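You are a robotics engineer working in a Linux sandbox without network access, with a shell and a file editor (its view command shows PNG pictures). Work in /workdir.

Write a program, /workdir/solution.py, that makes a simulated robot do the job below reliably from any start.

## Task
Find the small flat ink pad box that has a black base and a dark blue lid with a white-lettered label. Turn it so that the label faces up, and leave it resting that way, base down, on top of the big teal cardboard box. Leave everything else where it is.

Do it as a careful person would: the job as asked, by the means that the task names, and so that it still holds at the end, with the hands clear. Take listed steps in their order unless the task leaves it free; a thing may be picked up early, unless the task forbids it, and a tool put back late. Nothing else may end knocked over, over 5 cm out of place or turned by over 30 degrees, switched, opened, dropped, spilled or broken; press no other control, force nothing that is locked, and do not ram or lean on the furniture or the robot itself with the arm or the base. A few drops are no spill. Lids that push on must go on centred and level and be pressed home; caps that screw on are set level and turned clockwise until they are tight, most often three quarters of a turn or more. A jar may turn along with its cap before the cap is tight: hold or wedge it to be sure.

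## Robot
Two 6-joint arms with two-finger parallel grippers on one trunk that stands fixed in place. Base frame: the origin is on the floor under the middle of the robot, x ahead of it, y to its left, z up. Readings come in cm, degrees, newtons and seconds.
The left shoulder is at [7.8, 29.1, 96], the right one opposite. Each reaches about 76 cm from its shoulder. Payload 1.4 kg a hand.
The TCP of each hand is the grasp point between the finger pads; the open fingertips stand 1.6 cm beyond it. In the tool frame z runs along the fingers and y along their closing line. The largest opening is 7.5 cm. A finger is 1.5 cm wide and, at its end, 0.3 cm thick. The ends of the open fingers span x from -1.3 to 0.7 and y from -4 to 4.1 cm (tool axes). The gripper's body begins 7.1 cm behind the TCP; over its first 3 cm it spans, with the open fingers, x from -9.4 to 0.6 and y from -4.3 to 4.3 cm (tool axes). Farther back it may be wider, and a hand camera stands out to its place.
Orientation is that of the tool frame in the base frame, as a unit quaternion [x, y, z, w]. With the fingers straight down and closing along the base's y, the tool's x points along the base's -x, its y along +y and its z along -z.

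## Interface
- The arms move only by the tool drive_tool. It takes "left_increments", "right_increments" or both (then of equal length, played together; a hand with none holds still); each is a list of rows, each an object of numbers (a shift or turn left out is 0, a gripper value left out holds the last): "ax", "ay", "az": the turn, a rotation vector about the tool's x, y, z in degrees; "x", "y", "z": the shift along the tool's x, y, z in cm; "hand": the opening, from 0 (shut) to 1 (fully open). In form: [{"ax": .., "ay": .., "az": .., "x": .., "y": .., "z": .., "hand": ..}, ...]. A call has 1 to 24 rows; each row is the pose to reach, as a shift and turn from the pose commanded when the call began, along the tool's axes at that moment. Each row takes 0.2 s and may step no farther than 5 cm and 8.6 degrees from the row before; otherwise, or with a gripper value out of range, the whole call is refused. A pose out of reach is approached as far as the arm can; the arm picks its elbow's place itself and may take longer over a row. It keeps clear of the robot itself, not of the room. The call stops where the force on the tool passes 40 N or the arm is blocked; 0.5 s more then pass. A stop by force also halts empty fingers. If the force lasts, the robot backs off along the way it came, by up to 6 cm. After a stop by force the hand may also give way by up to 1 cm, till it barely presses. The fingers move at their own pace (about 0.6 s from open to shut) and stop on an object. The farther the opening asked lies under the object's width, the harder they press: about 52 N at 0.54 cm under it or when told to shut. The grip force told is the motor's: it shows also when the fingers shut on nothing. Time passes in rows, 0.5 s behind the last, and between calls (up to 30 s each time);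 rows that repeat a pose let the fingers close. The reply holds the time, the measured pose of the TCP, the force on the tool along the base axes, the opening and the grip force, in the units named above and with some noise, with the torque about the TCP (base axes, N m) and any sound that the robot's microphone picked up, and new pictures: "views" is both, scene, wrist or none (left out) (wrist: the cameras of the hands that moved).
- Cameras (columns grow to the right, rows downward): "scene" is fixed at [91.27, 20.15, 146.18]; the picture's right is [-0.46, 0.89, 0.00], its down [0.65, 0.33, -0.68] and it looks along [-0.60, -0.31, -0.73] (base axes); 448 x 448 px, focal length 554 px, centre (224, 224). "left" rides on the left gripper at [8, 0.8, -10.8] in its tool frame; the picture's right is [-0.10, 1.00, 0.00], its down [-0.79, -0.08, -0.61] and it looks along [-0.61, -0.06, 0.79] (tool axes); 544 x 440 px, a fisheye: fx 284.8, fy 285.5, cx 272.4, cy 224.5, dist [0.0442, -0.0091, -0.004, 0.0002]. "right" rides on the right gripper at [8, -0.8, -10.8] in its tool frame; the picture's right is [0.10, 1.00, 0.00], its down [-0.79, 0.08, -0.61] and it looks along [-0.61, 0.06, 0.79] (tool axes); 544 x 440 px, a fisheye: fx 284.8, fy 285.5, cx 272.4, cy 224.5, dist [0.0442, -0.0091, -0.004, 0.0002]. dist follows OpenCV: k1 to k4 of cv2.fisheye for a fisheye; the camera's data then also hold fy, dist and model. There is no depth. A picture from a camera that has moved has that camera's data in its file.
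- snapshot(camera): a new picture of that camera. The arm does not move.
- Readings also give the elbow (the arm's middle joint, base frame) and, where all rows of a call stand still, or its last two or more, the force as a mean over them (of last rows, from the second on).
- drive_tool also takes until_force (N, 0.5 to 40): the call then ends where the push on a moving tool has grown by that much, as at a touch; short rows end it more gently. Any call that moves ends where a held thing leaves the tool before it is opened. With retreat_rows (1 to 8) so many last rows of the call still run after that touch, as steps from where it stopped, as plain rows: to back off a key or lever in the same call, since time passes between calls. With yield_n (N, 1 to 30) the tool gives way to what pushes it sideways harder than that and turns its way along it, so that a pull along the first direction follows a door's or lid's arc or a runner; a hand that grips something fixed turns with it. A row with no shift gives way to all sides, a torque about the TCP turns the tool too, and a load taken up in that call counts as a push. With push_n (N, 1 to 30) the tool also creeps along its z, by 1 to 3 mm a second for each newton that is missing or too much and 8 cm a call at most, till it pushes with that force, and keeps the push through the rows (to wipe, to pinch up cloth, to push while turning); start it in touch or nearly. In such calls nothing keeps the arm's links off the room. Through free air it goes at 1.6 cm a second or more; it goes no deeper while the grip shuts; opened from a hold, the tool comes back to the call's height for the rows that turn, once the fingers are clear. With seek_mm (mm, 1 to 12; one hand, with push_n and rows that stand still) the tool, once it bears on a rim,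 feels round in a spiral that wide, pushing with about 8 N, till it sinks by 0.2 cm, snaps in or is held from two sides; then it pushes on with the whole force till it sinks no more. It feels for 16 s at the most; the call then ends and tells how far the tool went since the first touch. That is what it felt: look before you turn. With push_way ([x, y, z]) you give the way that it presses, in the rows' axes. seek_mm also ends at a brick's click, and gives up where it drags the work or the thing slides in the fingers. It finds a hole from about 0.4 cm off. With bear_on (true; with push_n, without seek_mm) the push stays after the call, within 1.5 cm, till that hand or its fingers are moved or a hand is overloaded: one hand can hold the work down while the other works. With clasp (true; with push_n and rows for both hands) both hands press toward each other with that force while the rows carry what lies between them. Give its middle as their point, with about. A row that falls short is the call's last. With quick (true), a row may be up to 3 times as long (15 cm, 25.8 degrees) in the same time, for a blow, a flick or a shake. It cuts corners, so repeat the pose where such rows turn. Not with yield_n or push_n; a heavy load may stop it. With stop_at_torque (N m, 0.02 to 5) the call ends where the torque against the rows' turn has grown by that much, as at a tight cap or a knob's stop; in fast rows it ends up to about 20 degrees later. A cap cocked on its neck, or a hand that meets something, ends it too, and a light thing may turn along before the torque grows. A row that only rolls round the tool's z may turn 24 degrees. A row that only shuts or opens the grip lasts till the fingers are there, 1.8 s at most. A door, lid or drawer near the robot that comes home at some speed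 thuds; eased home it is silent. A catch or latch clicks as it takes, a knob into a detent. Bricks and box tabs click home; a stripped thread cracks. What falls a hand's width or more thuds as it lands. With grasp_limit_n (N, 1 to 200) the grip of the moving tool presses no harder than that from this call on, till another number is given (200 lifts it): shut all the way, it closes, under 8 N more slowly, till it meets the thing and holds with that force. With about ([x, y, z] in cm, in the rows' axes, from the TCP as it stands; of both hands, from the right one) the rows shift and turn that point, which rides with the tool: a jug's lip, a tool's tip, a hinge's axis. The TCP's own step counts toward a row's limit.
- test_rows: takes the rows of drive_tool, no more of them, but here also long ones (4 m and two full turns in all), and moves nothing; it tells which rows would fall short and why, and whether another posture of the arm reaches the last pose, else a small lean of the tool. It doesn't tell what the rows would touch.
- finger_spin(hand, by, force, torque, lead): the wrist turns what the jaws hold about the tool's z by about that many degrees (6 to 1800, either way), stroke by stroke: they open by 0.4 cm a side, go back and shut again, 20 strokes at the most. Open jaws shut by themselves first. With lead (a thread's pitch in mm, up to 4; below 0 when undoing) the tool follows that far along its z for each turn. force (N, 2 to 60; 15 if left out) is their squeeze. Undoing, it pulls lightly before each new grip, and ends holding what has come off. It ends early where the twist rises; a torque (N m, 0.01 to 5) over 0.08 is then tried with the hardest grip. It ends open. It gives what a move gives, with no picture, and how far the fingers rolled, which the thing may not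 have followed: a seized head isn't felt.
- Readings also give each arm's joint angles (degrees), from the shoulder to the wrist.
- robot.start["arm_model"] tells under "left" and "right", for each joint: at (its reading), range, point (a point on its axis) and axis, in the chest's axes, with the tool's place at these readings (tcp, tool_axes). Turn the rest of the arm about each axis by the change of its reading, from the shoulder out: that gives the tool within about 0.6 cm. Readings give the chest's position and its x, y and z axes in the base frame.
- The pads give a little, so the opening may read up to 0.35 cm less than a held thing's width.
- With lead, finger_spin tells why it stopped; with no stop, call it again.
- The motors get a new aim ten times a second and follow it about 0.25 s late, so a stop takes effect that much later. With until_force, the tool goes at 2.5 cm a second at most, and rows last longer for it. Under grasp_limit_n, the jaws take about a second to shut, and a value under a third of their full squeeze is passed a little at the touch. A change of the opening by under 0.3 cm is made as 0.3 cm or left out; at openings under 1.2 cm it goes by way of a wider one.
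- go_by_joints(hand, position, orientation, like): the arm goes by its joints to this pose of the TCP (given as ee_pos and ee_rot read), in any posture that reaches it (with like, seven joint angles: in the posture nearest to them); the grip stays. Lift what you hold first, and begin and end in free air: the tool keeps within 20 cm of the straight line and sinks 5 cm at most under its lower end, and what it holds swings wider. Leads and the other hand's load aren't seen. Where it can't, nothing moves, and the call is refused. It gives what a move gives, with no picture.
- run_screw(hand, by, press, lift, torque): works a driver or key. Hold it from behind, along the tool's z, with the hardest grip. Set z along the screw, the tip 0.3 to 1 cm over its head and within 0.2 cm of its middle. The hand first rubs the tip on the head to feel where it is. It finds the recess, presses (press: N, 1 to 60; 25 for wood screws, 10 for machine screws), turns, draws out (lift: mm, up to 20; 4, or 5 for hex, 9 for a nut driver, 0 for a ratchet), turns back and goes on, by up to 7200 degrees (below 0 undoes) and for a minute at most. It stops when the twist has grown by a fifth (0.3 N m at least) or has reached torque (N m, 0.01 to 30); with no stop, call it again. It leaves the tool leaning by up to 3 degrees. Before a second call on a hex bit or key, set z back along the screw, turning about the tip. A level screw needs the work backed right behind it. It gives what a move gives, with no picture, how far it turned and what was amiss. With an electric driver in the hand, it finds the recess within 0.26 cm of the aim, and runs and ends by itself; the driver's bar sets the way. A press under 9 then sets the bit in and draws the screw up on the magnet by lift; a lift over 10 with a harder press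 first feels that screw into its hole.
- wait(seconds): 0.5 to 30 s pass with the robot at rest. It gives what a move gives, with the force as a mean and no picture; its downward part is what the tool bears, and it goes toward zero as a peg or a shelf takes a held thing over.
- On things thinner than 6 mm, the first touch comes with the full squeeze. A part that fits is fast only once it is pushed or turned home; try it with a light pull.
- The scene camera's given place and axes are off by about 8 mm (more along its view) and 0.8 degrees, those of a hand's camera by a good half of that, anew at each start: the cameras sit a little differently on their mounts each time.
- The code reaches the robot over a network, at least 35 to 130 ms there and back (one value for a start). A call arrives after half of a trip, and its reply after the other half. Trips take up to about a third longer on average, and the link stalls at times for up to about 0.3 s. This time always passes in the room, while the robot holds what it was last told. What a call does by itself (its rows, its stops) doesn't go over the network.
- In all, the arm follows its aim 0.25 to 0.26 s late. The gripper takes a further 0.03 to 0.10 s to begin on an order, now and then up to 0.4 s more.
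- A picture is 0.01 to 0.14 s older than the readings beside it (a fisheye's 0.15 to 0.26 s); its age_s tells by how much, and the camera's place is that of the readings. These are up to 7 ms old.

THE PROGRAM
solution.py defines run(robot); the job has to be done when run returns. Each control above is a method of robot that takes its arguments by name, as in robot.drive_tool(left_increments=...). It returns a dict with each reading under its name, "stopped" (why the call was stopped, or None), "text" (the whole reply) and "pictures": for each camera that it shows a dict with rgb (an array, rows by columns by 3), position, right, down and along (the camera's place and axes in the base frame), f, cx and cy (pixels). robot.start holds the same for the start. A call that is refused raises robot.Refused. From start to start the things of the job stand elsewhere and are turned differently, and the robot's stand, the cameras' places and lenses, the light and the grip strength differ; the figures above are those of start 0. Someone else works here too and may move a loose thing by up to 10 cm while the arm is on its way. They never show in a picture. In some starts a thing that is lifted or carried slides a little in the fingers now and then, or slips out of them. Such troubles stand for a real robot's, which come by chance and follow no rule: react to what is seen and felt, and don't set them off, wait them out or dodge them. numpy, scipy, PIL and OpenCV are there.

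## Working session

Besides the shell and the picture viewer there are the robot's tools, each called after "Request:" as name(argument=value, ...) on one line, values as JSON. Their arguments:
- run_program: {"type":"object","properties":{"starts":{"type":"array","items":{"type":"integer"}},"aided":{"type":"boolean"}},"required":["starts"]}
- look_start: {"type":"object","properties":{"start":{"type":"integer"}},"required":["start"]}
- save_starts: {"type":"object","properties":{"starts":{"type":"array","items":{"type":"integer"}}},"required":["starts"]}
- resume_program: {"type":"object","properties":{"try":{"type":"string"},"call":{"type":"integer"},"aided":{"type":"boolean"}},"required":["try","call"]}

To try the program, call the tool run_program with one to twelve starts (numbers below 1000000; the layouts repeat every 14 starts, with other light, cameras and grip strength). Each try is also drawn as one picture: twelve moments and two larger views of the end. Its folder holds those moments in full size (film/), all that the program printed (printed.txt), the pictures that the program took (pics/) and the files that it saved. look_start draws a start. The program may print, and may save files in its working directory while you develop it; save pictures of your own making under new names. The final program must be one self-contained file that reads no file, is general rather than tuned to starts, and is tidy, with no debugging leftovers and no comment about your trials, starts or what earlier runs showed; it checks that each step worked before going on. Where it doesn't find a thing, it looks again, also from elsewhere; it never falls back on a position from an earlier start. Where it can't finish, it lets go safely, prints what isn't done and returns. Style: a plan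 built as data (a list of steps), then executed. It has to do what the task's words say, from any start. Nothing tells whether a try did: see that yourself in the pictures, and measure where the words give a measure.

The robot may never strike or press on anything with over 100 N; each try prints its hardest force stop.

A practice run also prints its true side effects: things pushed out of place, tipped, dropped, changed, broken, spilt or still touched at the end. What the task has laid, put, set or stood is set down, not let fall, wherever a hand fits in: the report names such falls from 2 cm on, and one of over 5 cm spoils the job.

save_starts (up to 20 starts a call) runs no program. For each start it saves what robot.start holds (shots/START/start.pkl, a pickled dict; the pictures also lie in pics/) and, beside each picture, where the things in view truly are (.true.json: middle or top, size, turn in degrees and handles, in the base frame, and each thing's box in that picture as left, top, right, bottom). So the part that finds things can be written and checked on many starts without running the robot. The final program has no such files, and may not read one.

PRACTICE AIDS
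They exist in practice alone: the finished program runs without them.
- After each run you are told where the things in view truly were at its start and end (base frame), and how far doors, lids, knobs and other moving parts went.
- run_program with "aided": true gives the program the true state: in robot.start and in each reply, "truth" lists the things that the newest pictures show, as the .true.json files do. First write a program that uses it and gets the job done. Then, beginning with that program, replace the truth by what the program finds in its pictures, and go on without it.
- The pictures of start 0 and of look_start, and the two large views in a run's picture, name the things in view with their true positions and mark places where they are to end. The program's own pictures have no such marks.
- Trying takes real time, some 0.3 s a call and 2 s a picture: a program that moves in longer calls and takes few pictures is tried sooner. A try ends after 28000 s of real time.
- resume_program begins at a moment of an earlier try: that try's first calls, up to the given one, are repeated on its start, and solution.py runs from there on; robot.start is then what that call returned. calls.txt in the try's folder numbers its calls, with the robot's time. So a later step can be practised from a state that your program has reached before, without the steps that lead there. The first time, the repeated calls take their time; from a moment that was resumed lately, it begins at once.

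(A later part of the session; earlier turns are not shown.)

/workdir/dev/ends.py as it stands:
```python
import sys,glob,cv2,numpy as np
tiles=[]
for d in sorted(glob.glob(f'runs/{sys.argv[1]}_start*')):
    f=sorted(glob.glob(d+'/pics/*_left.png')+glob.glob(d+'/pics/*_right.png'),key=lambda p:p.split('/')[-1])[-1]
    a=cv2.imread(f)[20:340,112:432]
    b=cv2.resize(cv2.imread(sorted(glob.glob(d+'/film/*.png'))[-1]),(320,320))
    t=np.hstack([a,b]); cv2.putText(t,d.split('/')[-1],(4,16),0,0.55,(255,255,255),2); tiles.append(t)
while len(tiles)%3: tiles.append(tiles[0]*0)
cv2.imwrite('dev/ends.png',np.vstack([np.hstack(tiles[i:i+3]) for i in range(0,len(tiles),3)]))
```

View /workdir/dev/a.png

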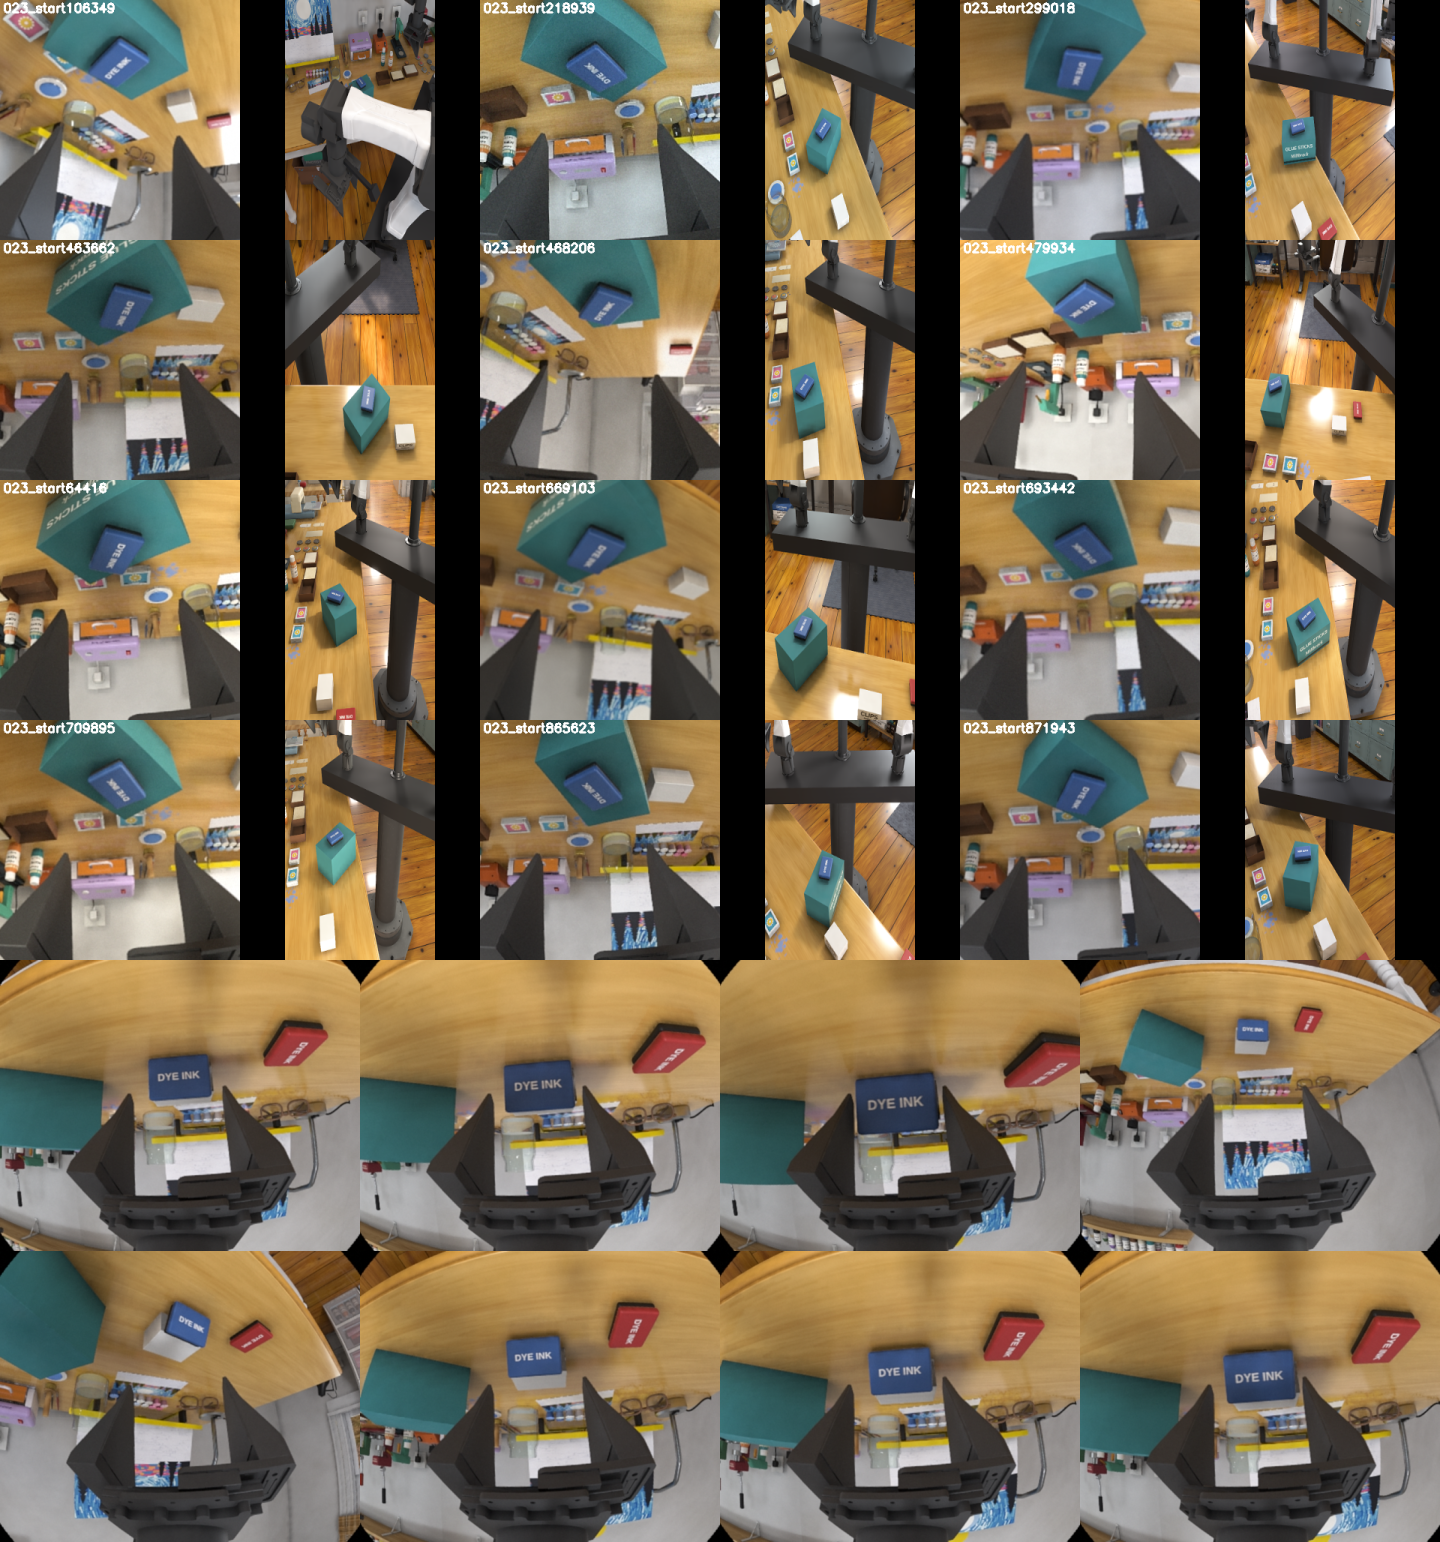

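Request:
run_program(starts=[198322,468733,35252,408899,760160,524051,345314,725821,304072,143199,265840,827479])

```text
start 198322: the program ran to its end; ended at 103 s after 44 calls; force stops 0; side effects: none; picture: runs/024_start198322/film.png
truly, at the start (base frame, cm): ink pad case middle [65.4, 2.5, 77.2], turned 45.0 degrees; supply box middle [49.6, -15.1, 79.5], turned 143.0 degrees; kraft gift box middle [46.0, -40.3, 76.5], turned -135.0 degrees; filled resin mould middle [55.9, -31.8, 75.8], turned -135.0 degrees; wooden plaque middle [37.5, -49.5, 75.6], turned -135.0 degrees; filled resin mould middle [62.2, -25.5, 75.8], turned -135.0 degrees; clip box middle [67.9, 0.0, 76.7], turned 45.0 degrees; separated paint bottle middle [45.6, -52.7, 80.0], turned -135.0 degrees
truly, at the end (base frame, cm): ink pad case middle [49.0, -14.6, 84.8], turned -73.0 degrees; supply box middle [49.6, -14.9, 79.5], turned 142.0 degrees; wooden plaque middle [37.5, -49.5, 75.6], turned -135.0 degrees; gift box lid middle [30.1, -59.0, 76.0], turned -135.0 degrees; kraft gift box middle [46.0, -40.3, 76.5], turned -135.0 degrees; separated paint bottle middle [45.6, -52.7, 80.0], turned -135.0 degrees; separated paint bottle middle [52.3, -52.3, 80.0], turned -135.0 degrees; badge front middle [20.5, -67.2, 75.4], turned -135.0 degrees; wooden rosette middle [35.4, -65.1, 75.4], turned -135.0 degrees; filled resin mould middle [55.9, -31.8, 75.8], turned -135.0 degrees
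find the box and the pad
choose a hand and a grasp
come near the pad
Could not come near the pad: the box has moved.
put back what the hand holds
let go and withdraw
find the box and the pad
choose a hand and a grasp
come near the pad
line up with the pad
come close to the pad
put the fingers round the pad
grip the pad
lift the pad
carry the pad over its place
lower the pad
set the pad down
let go and withdraw
find the box and the pad
draw the hands clear
Done: the ink pad lies label up on the teal box.

start 468733: the program ran to its end; ended at 76 s after 34 calls; force stops 0; side effects: none; picture: runs/024_start468733/film.png
truly, at the start (base frame, cm): ink pad case middle [61.8, 6.1, 77.2], turned 45.0 degrees; supply box middle [44.7, -0.7, 79.5], turned -119.0 degrees; filled resin mould middle [52.3, -28.3, 75.8], turned -135.0 degrees; kraft gift box middle [42.4, -36.8, 76.5], turned -135.0 degrees; filled resin mould middle [58.7, -21.9, 75.8], turned -135.0 degrees; wooden plaque middle [33.9, -46.0, 75.6], turned -135.0 degrees; clip box middle [64.3, 3.5, 76.7], turned 45.0 degrees; separated paint bottle middle [42.1, -49.1, 80.0], turned -135.0 degrees; separated paint bottle middle [48.8, -48.8, 80.0], turned -135.0 degrees
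truly, at the end (base frame, cm): ink pad case middle [45.1, -0.9, 84.8], turned -59.0 degrees; supply box middle [44.7, -0.7, 79.5], turned -119.0 degrees; wooden plaque middle [33.9, -46.0, 75.6], turned -135.0 degrees; gift box lid middle [26.5, -55.5, 76.0], turned -135.0 degrees; separated paint bottle middle [42.1, -49.1, 80.0], turned -135.0 degrees; kraft gift box middle [42.4, -36.8, 76.5], turned -135.0 degrees; separated paint bottle middle [48.8, -48.8, 80.0], turned -135.0 degrees; wooden rosette middle [31.8, -61.5, 75.4], turned -135.0 degrees; badge front middle [17.0, -63.6, 75.4], turned -135.0 degrees; filled resin mould middle [52.3, -28.3, 75.8], turned -135.0 degrees; badge front middle [21.2, -67.9, 75.4], turned -135.0 degrees; badge back middle [11.3, -69.3, 75.3], turned -135.0 degrees
find the box and the pad
choose a hand and a grasp
come near the pad
line up with the pad
come close to the pad
put the fingers round the pad
grip the pad
lift the pad
carry the pad over its place
lower the pad
set the pad down
let go and withdraw
find the box and the pad
draw the hands clear
Done: the ink pad lies label up on the teal box.

start 35252: the program ran to its end; ended at 84 s after 38 calls; force stops 0; side effects: none; picture: runs/024_start35252/film.png
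truly, at the start (base frame, cm): ink pad case middle [43.4, 12.3, 77.2], turned 135.0 degrees; supply box middle [65.8, -12.1, 79.5], turned 45.0 degrees; ink pad case middle [34.0, 16.9, 75.8], turned 45.0 degrees; clip box middle [46.0, 14.9, 76.7], turned 135.0 degrees; picture card middle [55.5, 33.6, 75.0], turned -35.0 degrees; water jar middle [66.8, 25.8, 81.0], turned 45.0 degrees; reading glasses middle [44.2, 46.3, 77.1], turned -25.0 degrees; filled resin mould middle [71.4, 9.2, 75.8], turned -45.0 degrees; paint pot middle [61.4, 37.2, 75.7], turned 45.0 degrees; paint pot middle [63.1, 35.2, 75.8], turned 45.0 degrees
truly, at the end (base frame, cm): ink pad case middle [64.6, -13.5, 84.8], turned -15.0 degrees; supply box middle [65.8, -12.1, 79.5], turned 45.0 degrees; reading glasses middle [44.2, 46.3, 77.1], turned -25.0 degrees; ink pad case middle [34.0, 16.9, 75.8], turned 45.0 degrees; gooseneck lamp power switch middle [38.4, 56.1, 78.7], turned to -7.0 degrees (shut -7.0, open 7.0); gooseneck lamp middle [49.2, 60.5, 88.8], turned -45.0 degrees; clip box middle [46.0, 14.9, 76.7], turned 135.0 degrees; paint pot middle [54.4, 45.3, 75.7], turned 45.0 degrees; picture card middle [55.5, 33.6, 75.0], turned -35.0 degrees; paint pot middle [56.2, 43.2, 75.7], turned 45.0 degrees
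truly, parts that move: gooseneck lamp power switch turns from -7 (shut) to 7 (open) degrees: -7 at the start, -7 to -7 on the way, -7 at the end
find the box and the pad
choose a hand and a grasp
come near the pad
line up with the pad
come close to the pad
put the fingers round the pad
grip the pad
lift the pad
carry the pad over its place
lower the pad
set the pad down
let go and withdraw
find the box and the pad
draw the hands clear
Done: the ink pad lies label up on the teal box.

start 408899: the program ran to its end; ended at 132 s after 58 calls; force stops 0; side effects: none; picture: runs/024_start408899/film.png
truly, at the start (base frame, cm): ink pad case middle [64.4, 13.0, 77.2], turned 90.0 degrees; supply box middle [58.9, -11.8, 79.5], turned -31.0 degrees; ink pad case middle [61.0, 28.0, 75.8], turned 0.0 degrees
truly, at the end (base frame, cm): ink pad case middle [59.3, -11.4, 84.8], turned -7.0 degrees; supply box middle [58.8, -11.7, 79.5], turned -31.0 degrees
find the box and the pad
choose a hand and a grasp
come near the pad
line up with the pad
come close to the pad
put the fingers round the pad
grip the pad
lift the pad
carry the pad over its place
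lower the pad
set the pad down
let go and withdraw
find the box and the pad
choose a hand and a grasp
come near the pad
line up with the pad
come close to the pad
put the fingers round the pad
grip the pad
lift the pad
carry the pad over its place
lower the pad
set the pad down
let go and withdraw
find the box and the pad
draw the hands clear
Done: the ink pad lies label up on the teal box.

start 760160: the program ran to its end; ended at 78 s after 33 calls; force stops 0; side effects: none; picture: runs/024_start760160/film.png
truly, at the start (base frame, cm): ink pad case middle [65.4, 9.6, 77.2], turned 45.0 degrees; supply box middle [47.4, -7.7, 79.5], turned -107.0 degrees; kraft gift box middle [46.0, -33.2, 76.5], turned -135.0 degrees; filled resin mould middle [55.9, -24.7, 75.8], turned -135.0 degrees; wooden plaque middle [37.5, -42.4, 75.6], turned -135.0 degrees; filled resin mould middle [62.2, -18.4, 75.8], turned -135.0 degrees; separated paint bottle middle [45.6, -45.6, 80.0], turned -135.0 degrees; separated paint bottle middle [52.3, -45.3, 80.0], turned -135.0 degrees
truly, at the end (base frame, cm): ink pad case middle [47.9, -8.2, 84.8], turned -71.0 degrees; supply box middle [47.4, -7.7, 79.5], turned -107.0 degrees; gift box lid middle [30.1, -52.0, 76.0], turned -135.0 degrees; wooden plaque middle [37.5, -42.4, 75.6], turned -135.0 degrees; separated paint bottle middle [45.6, -45.6, 80.0], turned -135.0 degrees; badge front middle [20.5, -60.1, 75.4], turned -135.0 degrees; kraft gift box middle [46.0, -33.2, 76.5], turned -135.0 degrees; wooden rosette middle [35.4, -58.0, 75.4], turned -135.0 degrees; badge front middle [24.7, -64.3, 75.4], turned -135.0 degrees; separated paint bottle middle [52.3, -45.3, 80.0], turned -135.0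 degrees; badge back middle [14.8, -65.8, 75.3], turned -135.0 degrees; badge front middle [29.0, -68.6, 75.4], turned -135.0 degrees; badge back middle [19.1, -70.0, 75.3], turned -135.0 degrees; glue gun trigger middle [48.0, -67.8, 84.2], slid to -0.0 (shut 0.0, open 1.4)
truly, parts that move: glue gun trigger slides from 0 (shut) to 14 (open) mm: -0 at the start, -0 to -0 on the way, -0 at the end
find the box and the pad
choose a hand and a grasp
come near the pad
line up with the pad
come close to the pad
put the fingers round the pad
grip the pad
lift the pad
carry the pad over its place
lower the pad
set the pad down
let go and withdraw
find the box and the pad
draw the hands clear
Done: the ink pad lies label up on the teal box.

start 524051: the program ran to its end; ended at 73 s after 33 calls; force stops 0; side effects: none; picture: runs/024_start524051/film.png
truly, at the start (base frame, cm): ink pad case middle [61.8, -1.0, 77.2], turned 45.0 degrees; supply box middle [51.2, -7.6, 79.5], turned 158.0 degrees; filled resin mould middle [52.3, -35.3, 75.8], turned -135.0 degrees; filled resin mould middle [58.7, -29.0, 75.8], turned -135.0 degrees; kraft gift box middle [42.4, -43.8, 76.5], turned -135.0 degrees; clip box middle [64.4, -3.5, 76.7], turned 45.0 degrees
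truly, at the end (base frame, cm): ink pad case middle [50.2, -7.1, 84.8], turned -72.0 degrees; supply box middle [51.1, -7.3, 79.5], turned 156.0 degrees; wooden plaque middle [34.0, -53.0, 75.6], turned -135.0 degrees; kraft gift box middle [42.4, -43.8, 76.5], turned -135.0 degrees; separated paint bottle middle [42.1, -56.2, 80.0], turned -135.0 degrees; gift box lid middle [26.5, -62.6, 76.0], turned -135.0 degrees; separated paint bottle middle [48.8, -55.8, 80.0], turned -135.0 degrees; filled resin mould middle [52.3, -35.3, 75.8], turned -135.0 degrees; wooden rosette middle [31.8, -68.6, 75.4], turned -135.0 degrees; badge front middle [17.0, -70.7, 75.4], turned -135.0 degrees
find the box and the pad
choose a hand and a grasp
come near the pad
line up with the pad
come close to the pad
put the fingers round the pad
grip the pad
lift the pad
carry the pad over its place
lower the pad
set the pad down
let go and withdraw
find the box and the pad
draw the hands clear
Done: the ink pad lies label up on the teal box.

start 345314: the program ran to its end; ended at 79 s after 34 calls; force stops 0; side effects: none; picture: runs/024_start345314/film.png
truly, at the start (base frame, cm): ink pad case middle [65.4, 9.6, 77.2], turned 45.0 degrees; supply box middle [57.6, -3.9, 79.5], turned 53.0 degrees; kraft gift box middle [46.0, -33.2, 76.5], turned -135.0 degrees; filled resin mould middle [55.9, -24.7, 75.8], turned -135.0 degrees; wooden plaque middle [37.5, -42.4, 75.6], turned -135.0 degrees; filled resin mould middle [62.2, -18.4, 75.8], turned -135.0 degrees; separated paint bottle middle [45.6, -45.6, 80.0], turned -135.0 degrees; separated paint bottle middle [52.3, -45.2, 80.0], turned -135.0 degrees; clip box middle [67.9, 7.1, 76.7], turned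 45.0 degrees; gift box lid middle [30.1, -52.0, 76.0], turned -135.0 degrees
truly, at the end (base frame, cm): ink pad case middle [58.9, -3.3, 84.8], turned -174.0 degrees; supply box middle [57.4, -3.9, 79.5], turned 54.0 degrees; gift box lid middle [30.1, -52.0, 76.0], turned -135.0 degrees; wooden plaque middle [37.5, -42.4, 75.6], turned -135.0 degrees; separated paint bottle middle [45.6, -45.6, 80.0], turned -135.0 degrees; kraft gift box middle [46.0, -33.2, 76.5], turned -135.0 degrees; badge front middle [20.5, -60.1, 75.4], turned -135.0 degrees; wooden rosette middle [35.4, -58.0, 75.4], turned -135.0 degrees; separated paint bottle middle [52.3, -45.2, 80.0], turned -135.0 degrees; badge front middle [24.8, -64.3, 75.4], turned -135.0 degrees; badge back middle [14.9, -65.8, 75.3], turned -135.0 degrees; badge front middle [29.0, -68.6, 75.4], turned -135.0 degrees; badge back middle [19.1, -70.0, 75.3], turned -135.0 degrees; filled resin mould middle [55.9, -24.7, 75.8], turned -135.0 degrees
truly, parts that move: glue gun trigger slides from 0 (shut) to 14 (open) mm: -0 at the start, -0 to -0 on the way, -0 at the end; resin lamp power switch turns from -7 (shut) to 7 (open) degrees: -7 at the start, -7 to -7 on the way, -7 at the end
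find the box and the pad
choose a hand and a grasp
come near the pad
line up with the pad
come close to the pad
put the fingers round the pad
grip the pad
lift the pad
carry the pad over its place
lower the pad
set the pad down
let go and withdraw
find the box and the pad
draw the hands clear
Done: the ink pad lies label up on the teal box.

start 725821: the program ran to its end; ended at 134 s after 59 calls; force stops 0; side effects: none; picture: runs/024_start725821/film.png
truly, at the start (base frame, cm): ink pad case middle [65.4, 2.5, 77.2], turned 45.0 degrees; supply box middle [52.5, -18.2, 79.5], turned 62.0 degrees; kraft gift box middle [46.0, -40.3, 76.5], turned -135.0 degrees; filled resin mould middle [55.9, -31.8, 75.8], turned -135.0 degrees; filled resin mould middle [62.2, -25.4, 75.8], turned -135.0 degrees; wooden plaque middle [37.5, -49.5, 75.6], turned -135.0 degrees
truly, at the end (base frame, cm): ink pad case middle [53.1, -18.1, 84.8], turned -10.0 degrees; supply box middle [52.3, -18.2, 79.5], turned 62.0 degrees; wooden plaque middle [37.5, -49.5, 75.6], turned -135.0 degrees; gift box lid middle [30.1, -59.0, 76.0], turned -135.0 degrees; kraft gift box middle [46.0, -40.3, 76.5], turned -135.0 degrees; separated paint bottle middle [45.6, -52.7, 80.0], turned -135.0 degrees; badge front middle [20.5, -67.2, 75.4], turned -135.0 degrees; separated paint bottle middle [52.3, -52.3, 80.0], turned -135.0 degrees; wooden rosette middle [35.4, -65.0, 75.4], turned -135.0 degrees; filled resin mould middle [55.9, -31.8, 75.8], turned -135.0 degrees
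truly, parts that move: resin lamp power switch turns from -7 (shut) to 7 (open) degrees: -7 at the start, -7 to -7 on the way, -7 at the end; resin lamp start button slides from 0 (shut) to 2 (open) mm: -0 at the start, -0 to -0 on the way, -0 at the end
find the box and the pad
choose a hand and a grasp
come near the pad
line up with the pad
come close to the pad
put the fingers round the pad
grip the pad
lift the pad
carry the pad over its place
lower the pad
set the pad down
let go and withdraw
find the box and the pad
choose a hand and a grasp
come near the pad
line up with the pad
come close to the pad
put the fingers round the pad
grip the pad
lift the pad
carry the pad over its place
lower the pad
set the pad down
let go and withdraw
find the box and the pad
draw the hands clear
Done: the ink pad lies label up on the teal box.

start 304072: the program ran to its end; ended at 75 s after 32 calls; force stops 0; side effects: none; picture: runs/024_start304072/film.png
truly, at the start (base frame, cm): ink pad case middle [65.4, 9.6, 77.2], turned 45.0 degrees; supply box middle [44.3, -1.3, 79.5], turned 110.0 degrees; kraft gift box middle [46.0, -33.2, 76.5], turned -135.0 degrees; filled resin mould middle [55.9, -24.7, 75.8], turned -135.0 degrees; wooden plaque middle [37.5, -42.4, 75.6], turned -135.0 degrees; filled resin mould middle [62.2, -18.4, 75.8], turned -135.0 degrees; separated paint bottle middle [45.6, -45.6, 80.0], turned -135.0 degrees; separated paint bottle middle [52.3, -45.2, 80.0], turned -135.0 degrees; clip box middle [67.9, 7.1, 76.7], turned 45.0 degrees; gift box lid middle [30.1, -52.0, 76.0], turned -135.0 degrees; ink pad case middle [68.0, 17.1, 75.8], turned -45.0 degrees
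truly, at the end (base frame, cm): ink pad case middle [44.9, -1.7, 84.8], turned -69.0 degrees; supply box middle [44.4, -1.3, 79.5], turned 110.0 degrees; gift box lid middle [30.1, -52.0, 76.0], turned -135.0 degrees; wooden plaque middle [37.5, -42.4, 75.6], turned -135.0 degrees; separated paint bottle middle [45.6, -45.6, 80.0], turned -135.0 degrees; badge front middle [20.5, -60.1, 75.4], turned -135.0 degrees; kraft gift box middle [46.0, -33.2, 76.5], turned -135.0 degrees; wooden rosette middle [35.4, -58.0, 75.4], turned -135.0 degrees; badge front middle [24.8, -64.3, 75.4], turned -135.0 degrees; separated paint bottle middle [52.3, -45.2, 80.0], turned -135.0 degrees; badge back middle [14.9, -65.8, 75.3], turned -135.0 degrees; badge front middle [29.0, -68.6, 75.4], turned -135.0 degrees; badge back middle [19.1, -70.0, 75.3], turned -135.0 degrees; glue gun trigger middle [48.0, -67.8, 84.2], slid to -0.0 (shut 0.0, open 1.4)
truly, parts that move: glue gun trigger slides from 0 (shut) to 14 (open) mm: -0 at the start, -0 to -0 on the way, -0 at the end
find the box and the pad
choose a hand and a grasp
come near the pad
line up with the pad
come close to the pad
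put the fingers round the pad
grip the pad
lift the pad
carry the pad over its place
lower the pad
set the pad down
let go and withdraw
find the box and the pad
draw the hands clear
Done: the ink pad lies label up on the teal box.

start 143199: the program ran to its end; ended at 80 s after 33 calls; force stops 0; side effects: none; picture: runs/024_start143199/film.png
truly, at the start (base frame, cm): ink pad case middle [58.3, 9.6, 77.2], turned 45.0 degrees; supply box middle [44.7, -6.9, 79.5], turned -4.0 degrees; clip box middle [60.8, 7.1, 76.7], turned 45.0 degrees; kraft gift box middle [38.9, -33.2, 76.5], turned -135.0 degrees; filled resin mould middle [48.8, -24.7, 75.8], turned -135.0 degrees; filled resin mould middle [55.2, -18.4, 75.8], turned -135.0 degrees; wooden plaque middle [30.4, -42.4, 75.6], turned -135.0 degrees; separated paint bottle middle [38.6, -45.6, 80.0], turned -135.0 degrees
truly, at the end (base frame, cm): ink pad case middle [44.9, -7.4, 84.8], turned 165.0 degrees; supply box middle [44.7, -6.9, 79.5], turned -4.0 degrees; wooden plaque middle [30.4, -42.4, 75.6], turned -135.0 degrees; separated paint bottle middle [38.6, -45.6, 80.0], turned -135.0 degrees; gift box lid middle [23.0, -52.0, 76.0], turned -135.0 degrees; kraft gift box middle [38.9, -33.2, 76.5], turned -135.0 degrees; separated paint bottle middle [45.3, -45.2, 80.0], turned -135.0 degrees; wooden rosette middle [28.3, -58.0, 75.4], turned -135.0 degrees; badge front middle [13.5, -60.1, 75.4], turned -135.0 degrees; badge front middle [17.7, -64.3, 75.4], turned -135.0 degrees; filled resin mould middle [48.8, -24.7, 75.8], turned -135.0 degrees; glue gun trigger middle [41.0, -67.8, 84.2], slid to -0.0 (shut 0.0, open 1.4); glue gun base power switch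 middle [38.1, -64.9, 76.6], turned to -7.0 degrees (shut -7.0, open 7.0); paint shaker power switch middle [50.0, -57.7, 79.9], turned to -7.0 degrees (shut -7.0, open 7.0); badge front middle [21.9, -68.6, 75.4], turned -135.0 degrees; badge back middle [7.8, -65.8, 75.3], turned -135.0 degrees
truly, parts that move: glue gun trigger slides from 0 (shut) to 14 (open) mm: -0 at the start, -0 to -0 on the way, -0 at the end; paint shaker power switch turns from -7 (shut) to 7 (open) degrees: -7 at the start, -7 to -7 on the way, -7 at the end; glue gun base power switch turns from -7 (shut) to 7 (open) degrees: -7 at the start, -7 to -7 on the way, -7 at the end
find the box and the pad
choose a hand and a grasp
come near the pad
line up with the pad
come close to the pad
put the fingers round the pad
grip the pad
lift the pad
carry the pad over its place
lower the pad
set the pad down
let go and withdraw
find the box and the pad
draw the hands clear
Done: the ink pad lies label up on the teal box.

start 265840: the program ran to its end; ended at 77 s after 33 calls; force stops 0; side effects: none; picture: runs/024_start265840/film.png
truly, at the start (base frame, cm): ink pad case middle [58.3, 2.5, 77.2], turned 45.0 degrees; supply box middle [46.5, -8.7, 79.5], turned 156.0 degrees; filled resin mould middle [48.8, -31.8, 75.8], turned -135.0 degrees; kraft gift box middle [38.9, -40.3, 76.5], turned -135.0 degrees; filled resin mould middle [55.2, -25.4, 75.8], turned -135.0 degrees; clip box middle [60.8, 0.0, 76.7], turned 45.0 degrees; wooden plaque middle [30.4, -49.5, 75.6], turned -135.0 degrees; separated paint bottle middle [38.6, -52.7, 80.0], turned -135.0 degrees
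truly, at the end (base frame, cm): ink pad case middle [46.7, -9.1, 84.8], turned 169.0 degrees; supply box middle [46.3, -8.7, 79.5], turned 156.0 degrees; wooden plaque middle [30.4, -49.5, 75.6], turned -135.0 degrees; kraft gift box middle [38.9, -40.3, 76.5], turned -135.0 degrees; separated paint bottle middle [38.6, -52.7, 80.0], turned -135.0 degrees; gift box lid middle [23.0, -59.0, 76.0], turned -135.0 degrees; separated paint bottle middle [45.3, -52.3, 80.0], turned -135.0 degrees; filled resin mould middle [48.8, -31.8, 75.8], turned -135.0 degrees; wooden rosette middle [28.3, -65.0, 75.4], turned -135.0 degrees; badge front middle [13.5, -67.2, 75.4], turned -135.0 degrees; badge front middle [17.7, -71.4, 75.4], turned -135.0 degrees; filled resin mould middle [55.2, -25.4, 75.8], turned -135.0 degrees
find the box and the pad
choose a hand and a grasp
come near the pad
line up with the pad
come close to the pad
put the fingers round the pad
grip the pad
lift the pad
carry the pad over its place
lower the pad
set the pad down
let go and withdraw
find the box and the pad
draw the hands clear
Done: the ink pad lies label up on the teal box.

start 827479: the program ran to its end; ended at 77 s after 33 calls; force stops 0; side effects: none; picture: runs/024_start827479/film.png
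truly, at the start (base frame, cm): ink pad case middle [58.3, 9.6, 77.2], turned 45.0 degrees; supply box middle [46.5, -5.9, 79.5], turned 6.0 degrees; kraft gift box middle [38.9, -33.2, 76.5], turned -135.0 degrees; filled resin mould middle [48.8, -24.7, 75.8], turned -135.0 degrees; filled resin mould middle [55.2, -18.4, 75.8], turned -135.0 degrees; wooden plaque middle [30.4, -42.4, 75.6], turned -135.0 degrees; separated paint bottle middle [38.6, -45.6, 80.0], turned -135.0 degrees; separated paint bottle middle [45.3, -45.2, 80.0], turned -135.0 degrees; clip box middle [60.8, 7.1, 76.7], turned 45.0 degrees; paint dish middle [65.4, -20.8, 75.5], turned -45.0 degrees; ink pad case middle [63.7, 19.9, 75.8], turned -45.0 degrees; gift box lid middle [23.0, -52.0, 76.0], turned -135.0 degrees
truly, at the end (base frame, cm): ink pad case middle [45.2, -5.7, 84.8], turned -67.0 degrees; supply box middle [46.4, -5.5, 79.5], turned 5.0 degrees; wooden plaque middle [30.4, -42.4, 75.6], turned -135.0 degrees; separated paint bottle middle [38.6, -45.6, 80.0], turned -135.0 degrees; gift box lid middle [23.0, -52.0, 76.0], turned -135.0 degrees; kraft gift box middle [38.9, -33.2, 76.5], turned -135.0 degrees; separated paint bottle middle [45.3, -45.2, 80.0], turned -135.0 degrees; wooden rosette middle [28.3, -58.0, 75.4], turned -135.0 degrees; badge front middle [13.5, -60.1, 75.4], turned -135.0 degrees; badge front middle [17.7, -64.3, 75.4], turned -135.0 degrees; filled resin mould middle [48.8, -24.7, 75.8], turned -135.0 degrees; glue gun trigger middle [41.0, -67.8, 84.2], slid to -0.0 (shut 0.0, open 1.4); glue gun base power switch middle [38.1, -64.9, 76.6], turned to -7.0 degrees (shut -7.0, open 7.0); paint shaker power switch middle [50.0, -57.7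, 79.9], turned to -7.0 degrees (shut -7.0, open 7.0); badge front middle [21.9, -68.6, 75.4], turned -135.0 degrees; badge back middle [7.8, -65.8, 75.3], turned -135.0 degrees
truly, parts that move: glue gun trigger slides from 0 (shut) to 14 (open) mm: -0 at the start, -0 to -0 on the way, -0 at the end; paint shaker power switch turns from -7 (shut) to 7 (open) degrees: -7 at the start, -7 to -7 on the way, -7 at the end; glue gun base power switch turns from -7 (shut) to 7 (open) degrees: -7 at the start, -7 to -7 on the way, -7 at the end
find the box and the pad
choose a hand and a grasp
come near the pad
line up with the pad
come close to the pad
put the fingers round the pad
grip the pad
lift the pad
carry the pad over its place
lower the pad
set the pad down
let go and withdraw
find the box and the pad
draw the hands clear
Done: the ink pad lies label up on the teal box.
```

```bash
cd /workdir; python dev/ends.py 024; python -c "
import cv2
a=cv2.imread('dev/ends.png'); cv2.imwrite('dev/a.png',cv2.resize(a,None,fx=0.7,fy=0.7,interpolation=cv2.INTER_AREA))"; cmp solution.py dev/solution_018.py && echo same; grep -nE "truth|pickle|open\(|/workdir|import " solution.py; ls -d runs/*start13; for d in runs/*_start13; do echo $d; head -c 500 $d/printed.txt; wc -l $d/calls.txt $d/solution.py; done
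```

```text
same
10:import itertools
11:from collections import namedtuple
13:import cv2
14:import numpy as np
15:from numpy.lib.stride_tricks import sliding_window_view
16:from scipy.optimize import least_squares
17:from scipy.spatial.transform import Rotation
964:    def open(self):
1167:        self.hand.open()
runs/002_start13
runs/003_start13
runs/002_start13
/workdir/runs/002_start13 True solution.py
['stopped', 'text', 'clock', 'left_ee_pos', 'left_ee_rot', 'left_force', 'left_wrist_torque', 'left_width', 'left_finger_force', 'left_joint angles', 'left_elbow', 'right_ee_pos', 'right_ee_rot', 'right_force', 'right_wrist_torque', 'right_width', 'right_finger_force', 'right_joint angles', 'right_elbow', 'chest position', 'chest axes', 'truth', 'pictures', 'arm_model']
[{'name': 'ink pad case', 'centre': [61.8, 6.1, 77.2], 'size': [6.2, 4.4, 1.7], 'yaw  19 runs/002_start13/solution.py
  19 total
runs/003_start13
[54.5399  5.8682 95.0885] [0.62693597 0.72021385 0.22406339 0.19503562]
clock: 1.3
left_ee_pos: [54.45, 5.96, 95.43]
left_ee_rot: [0.624, 0.723, 0.222, 0.197]
left_force: [1.3, 0.0, 0.6]
left_wrist_torque: [-0.04, 0.06, 0.0]
left_width: 7.49
left_finger_force: 0.1
left_joint angles: [36.7, 46.3, 0.0, 54.0, 53.5, 113.2, -50.4]
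left_elbow: [22.9, 17.39, 114.18]
right_ee_pos: [31.49, -10.77, 97.05]
right_ee_rot: [-0.001, 1.0, 0.004, -0.001]
right_force: [0.1, 0.8, -0.3]
right_wrist_torque: [0.03, 0   7 runs/003_start13/calls.txt
  17 runs/003_start13/solution.py
  24 total
wc: runs/002_start13/calls.txt: No such file or directory
```

View /workdir/dev/a.png

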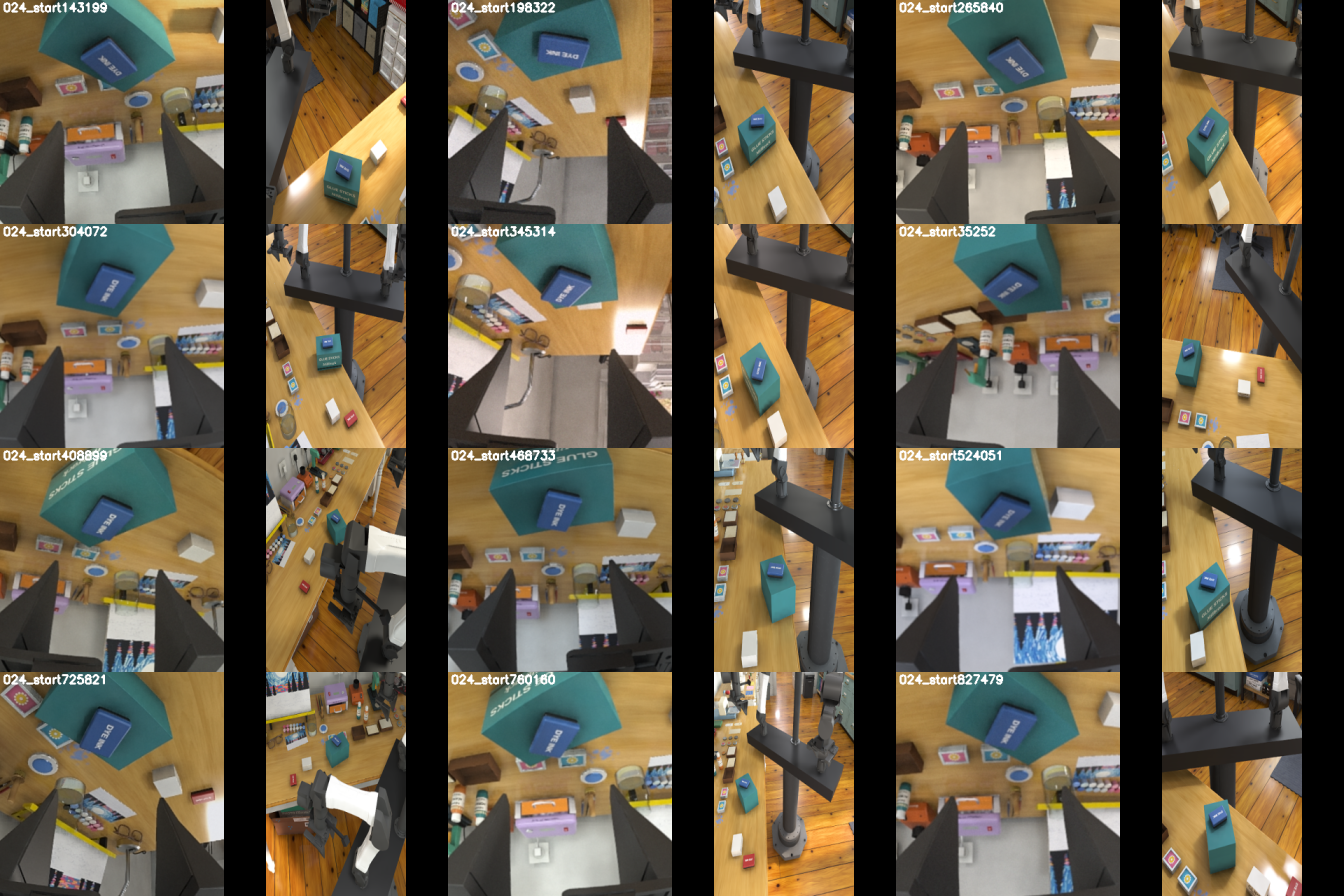

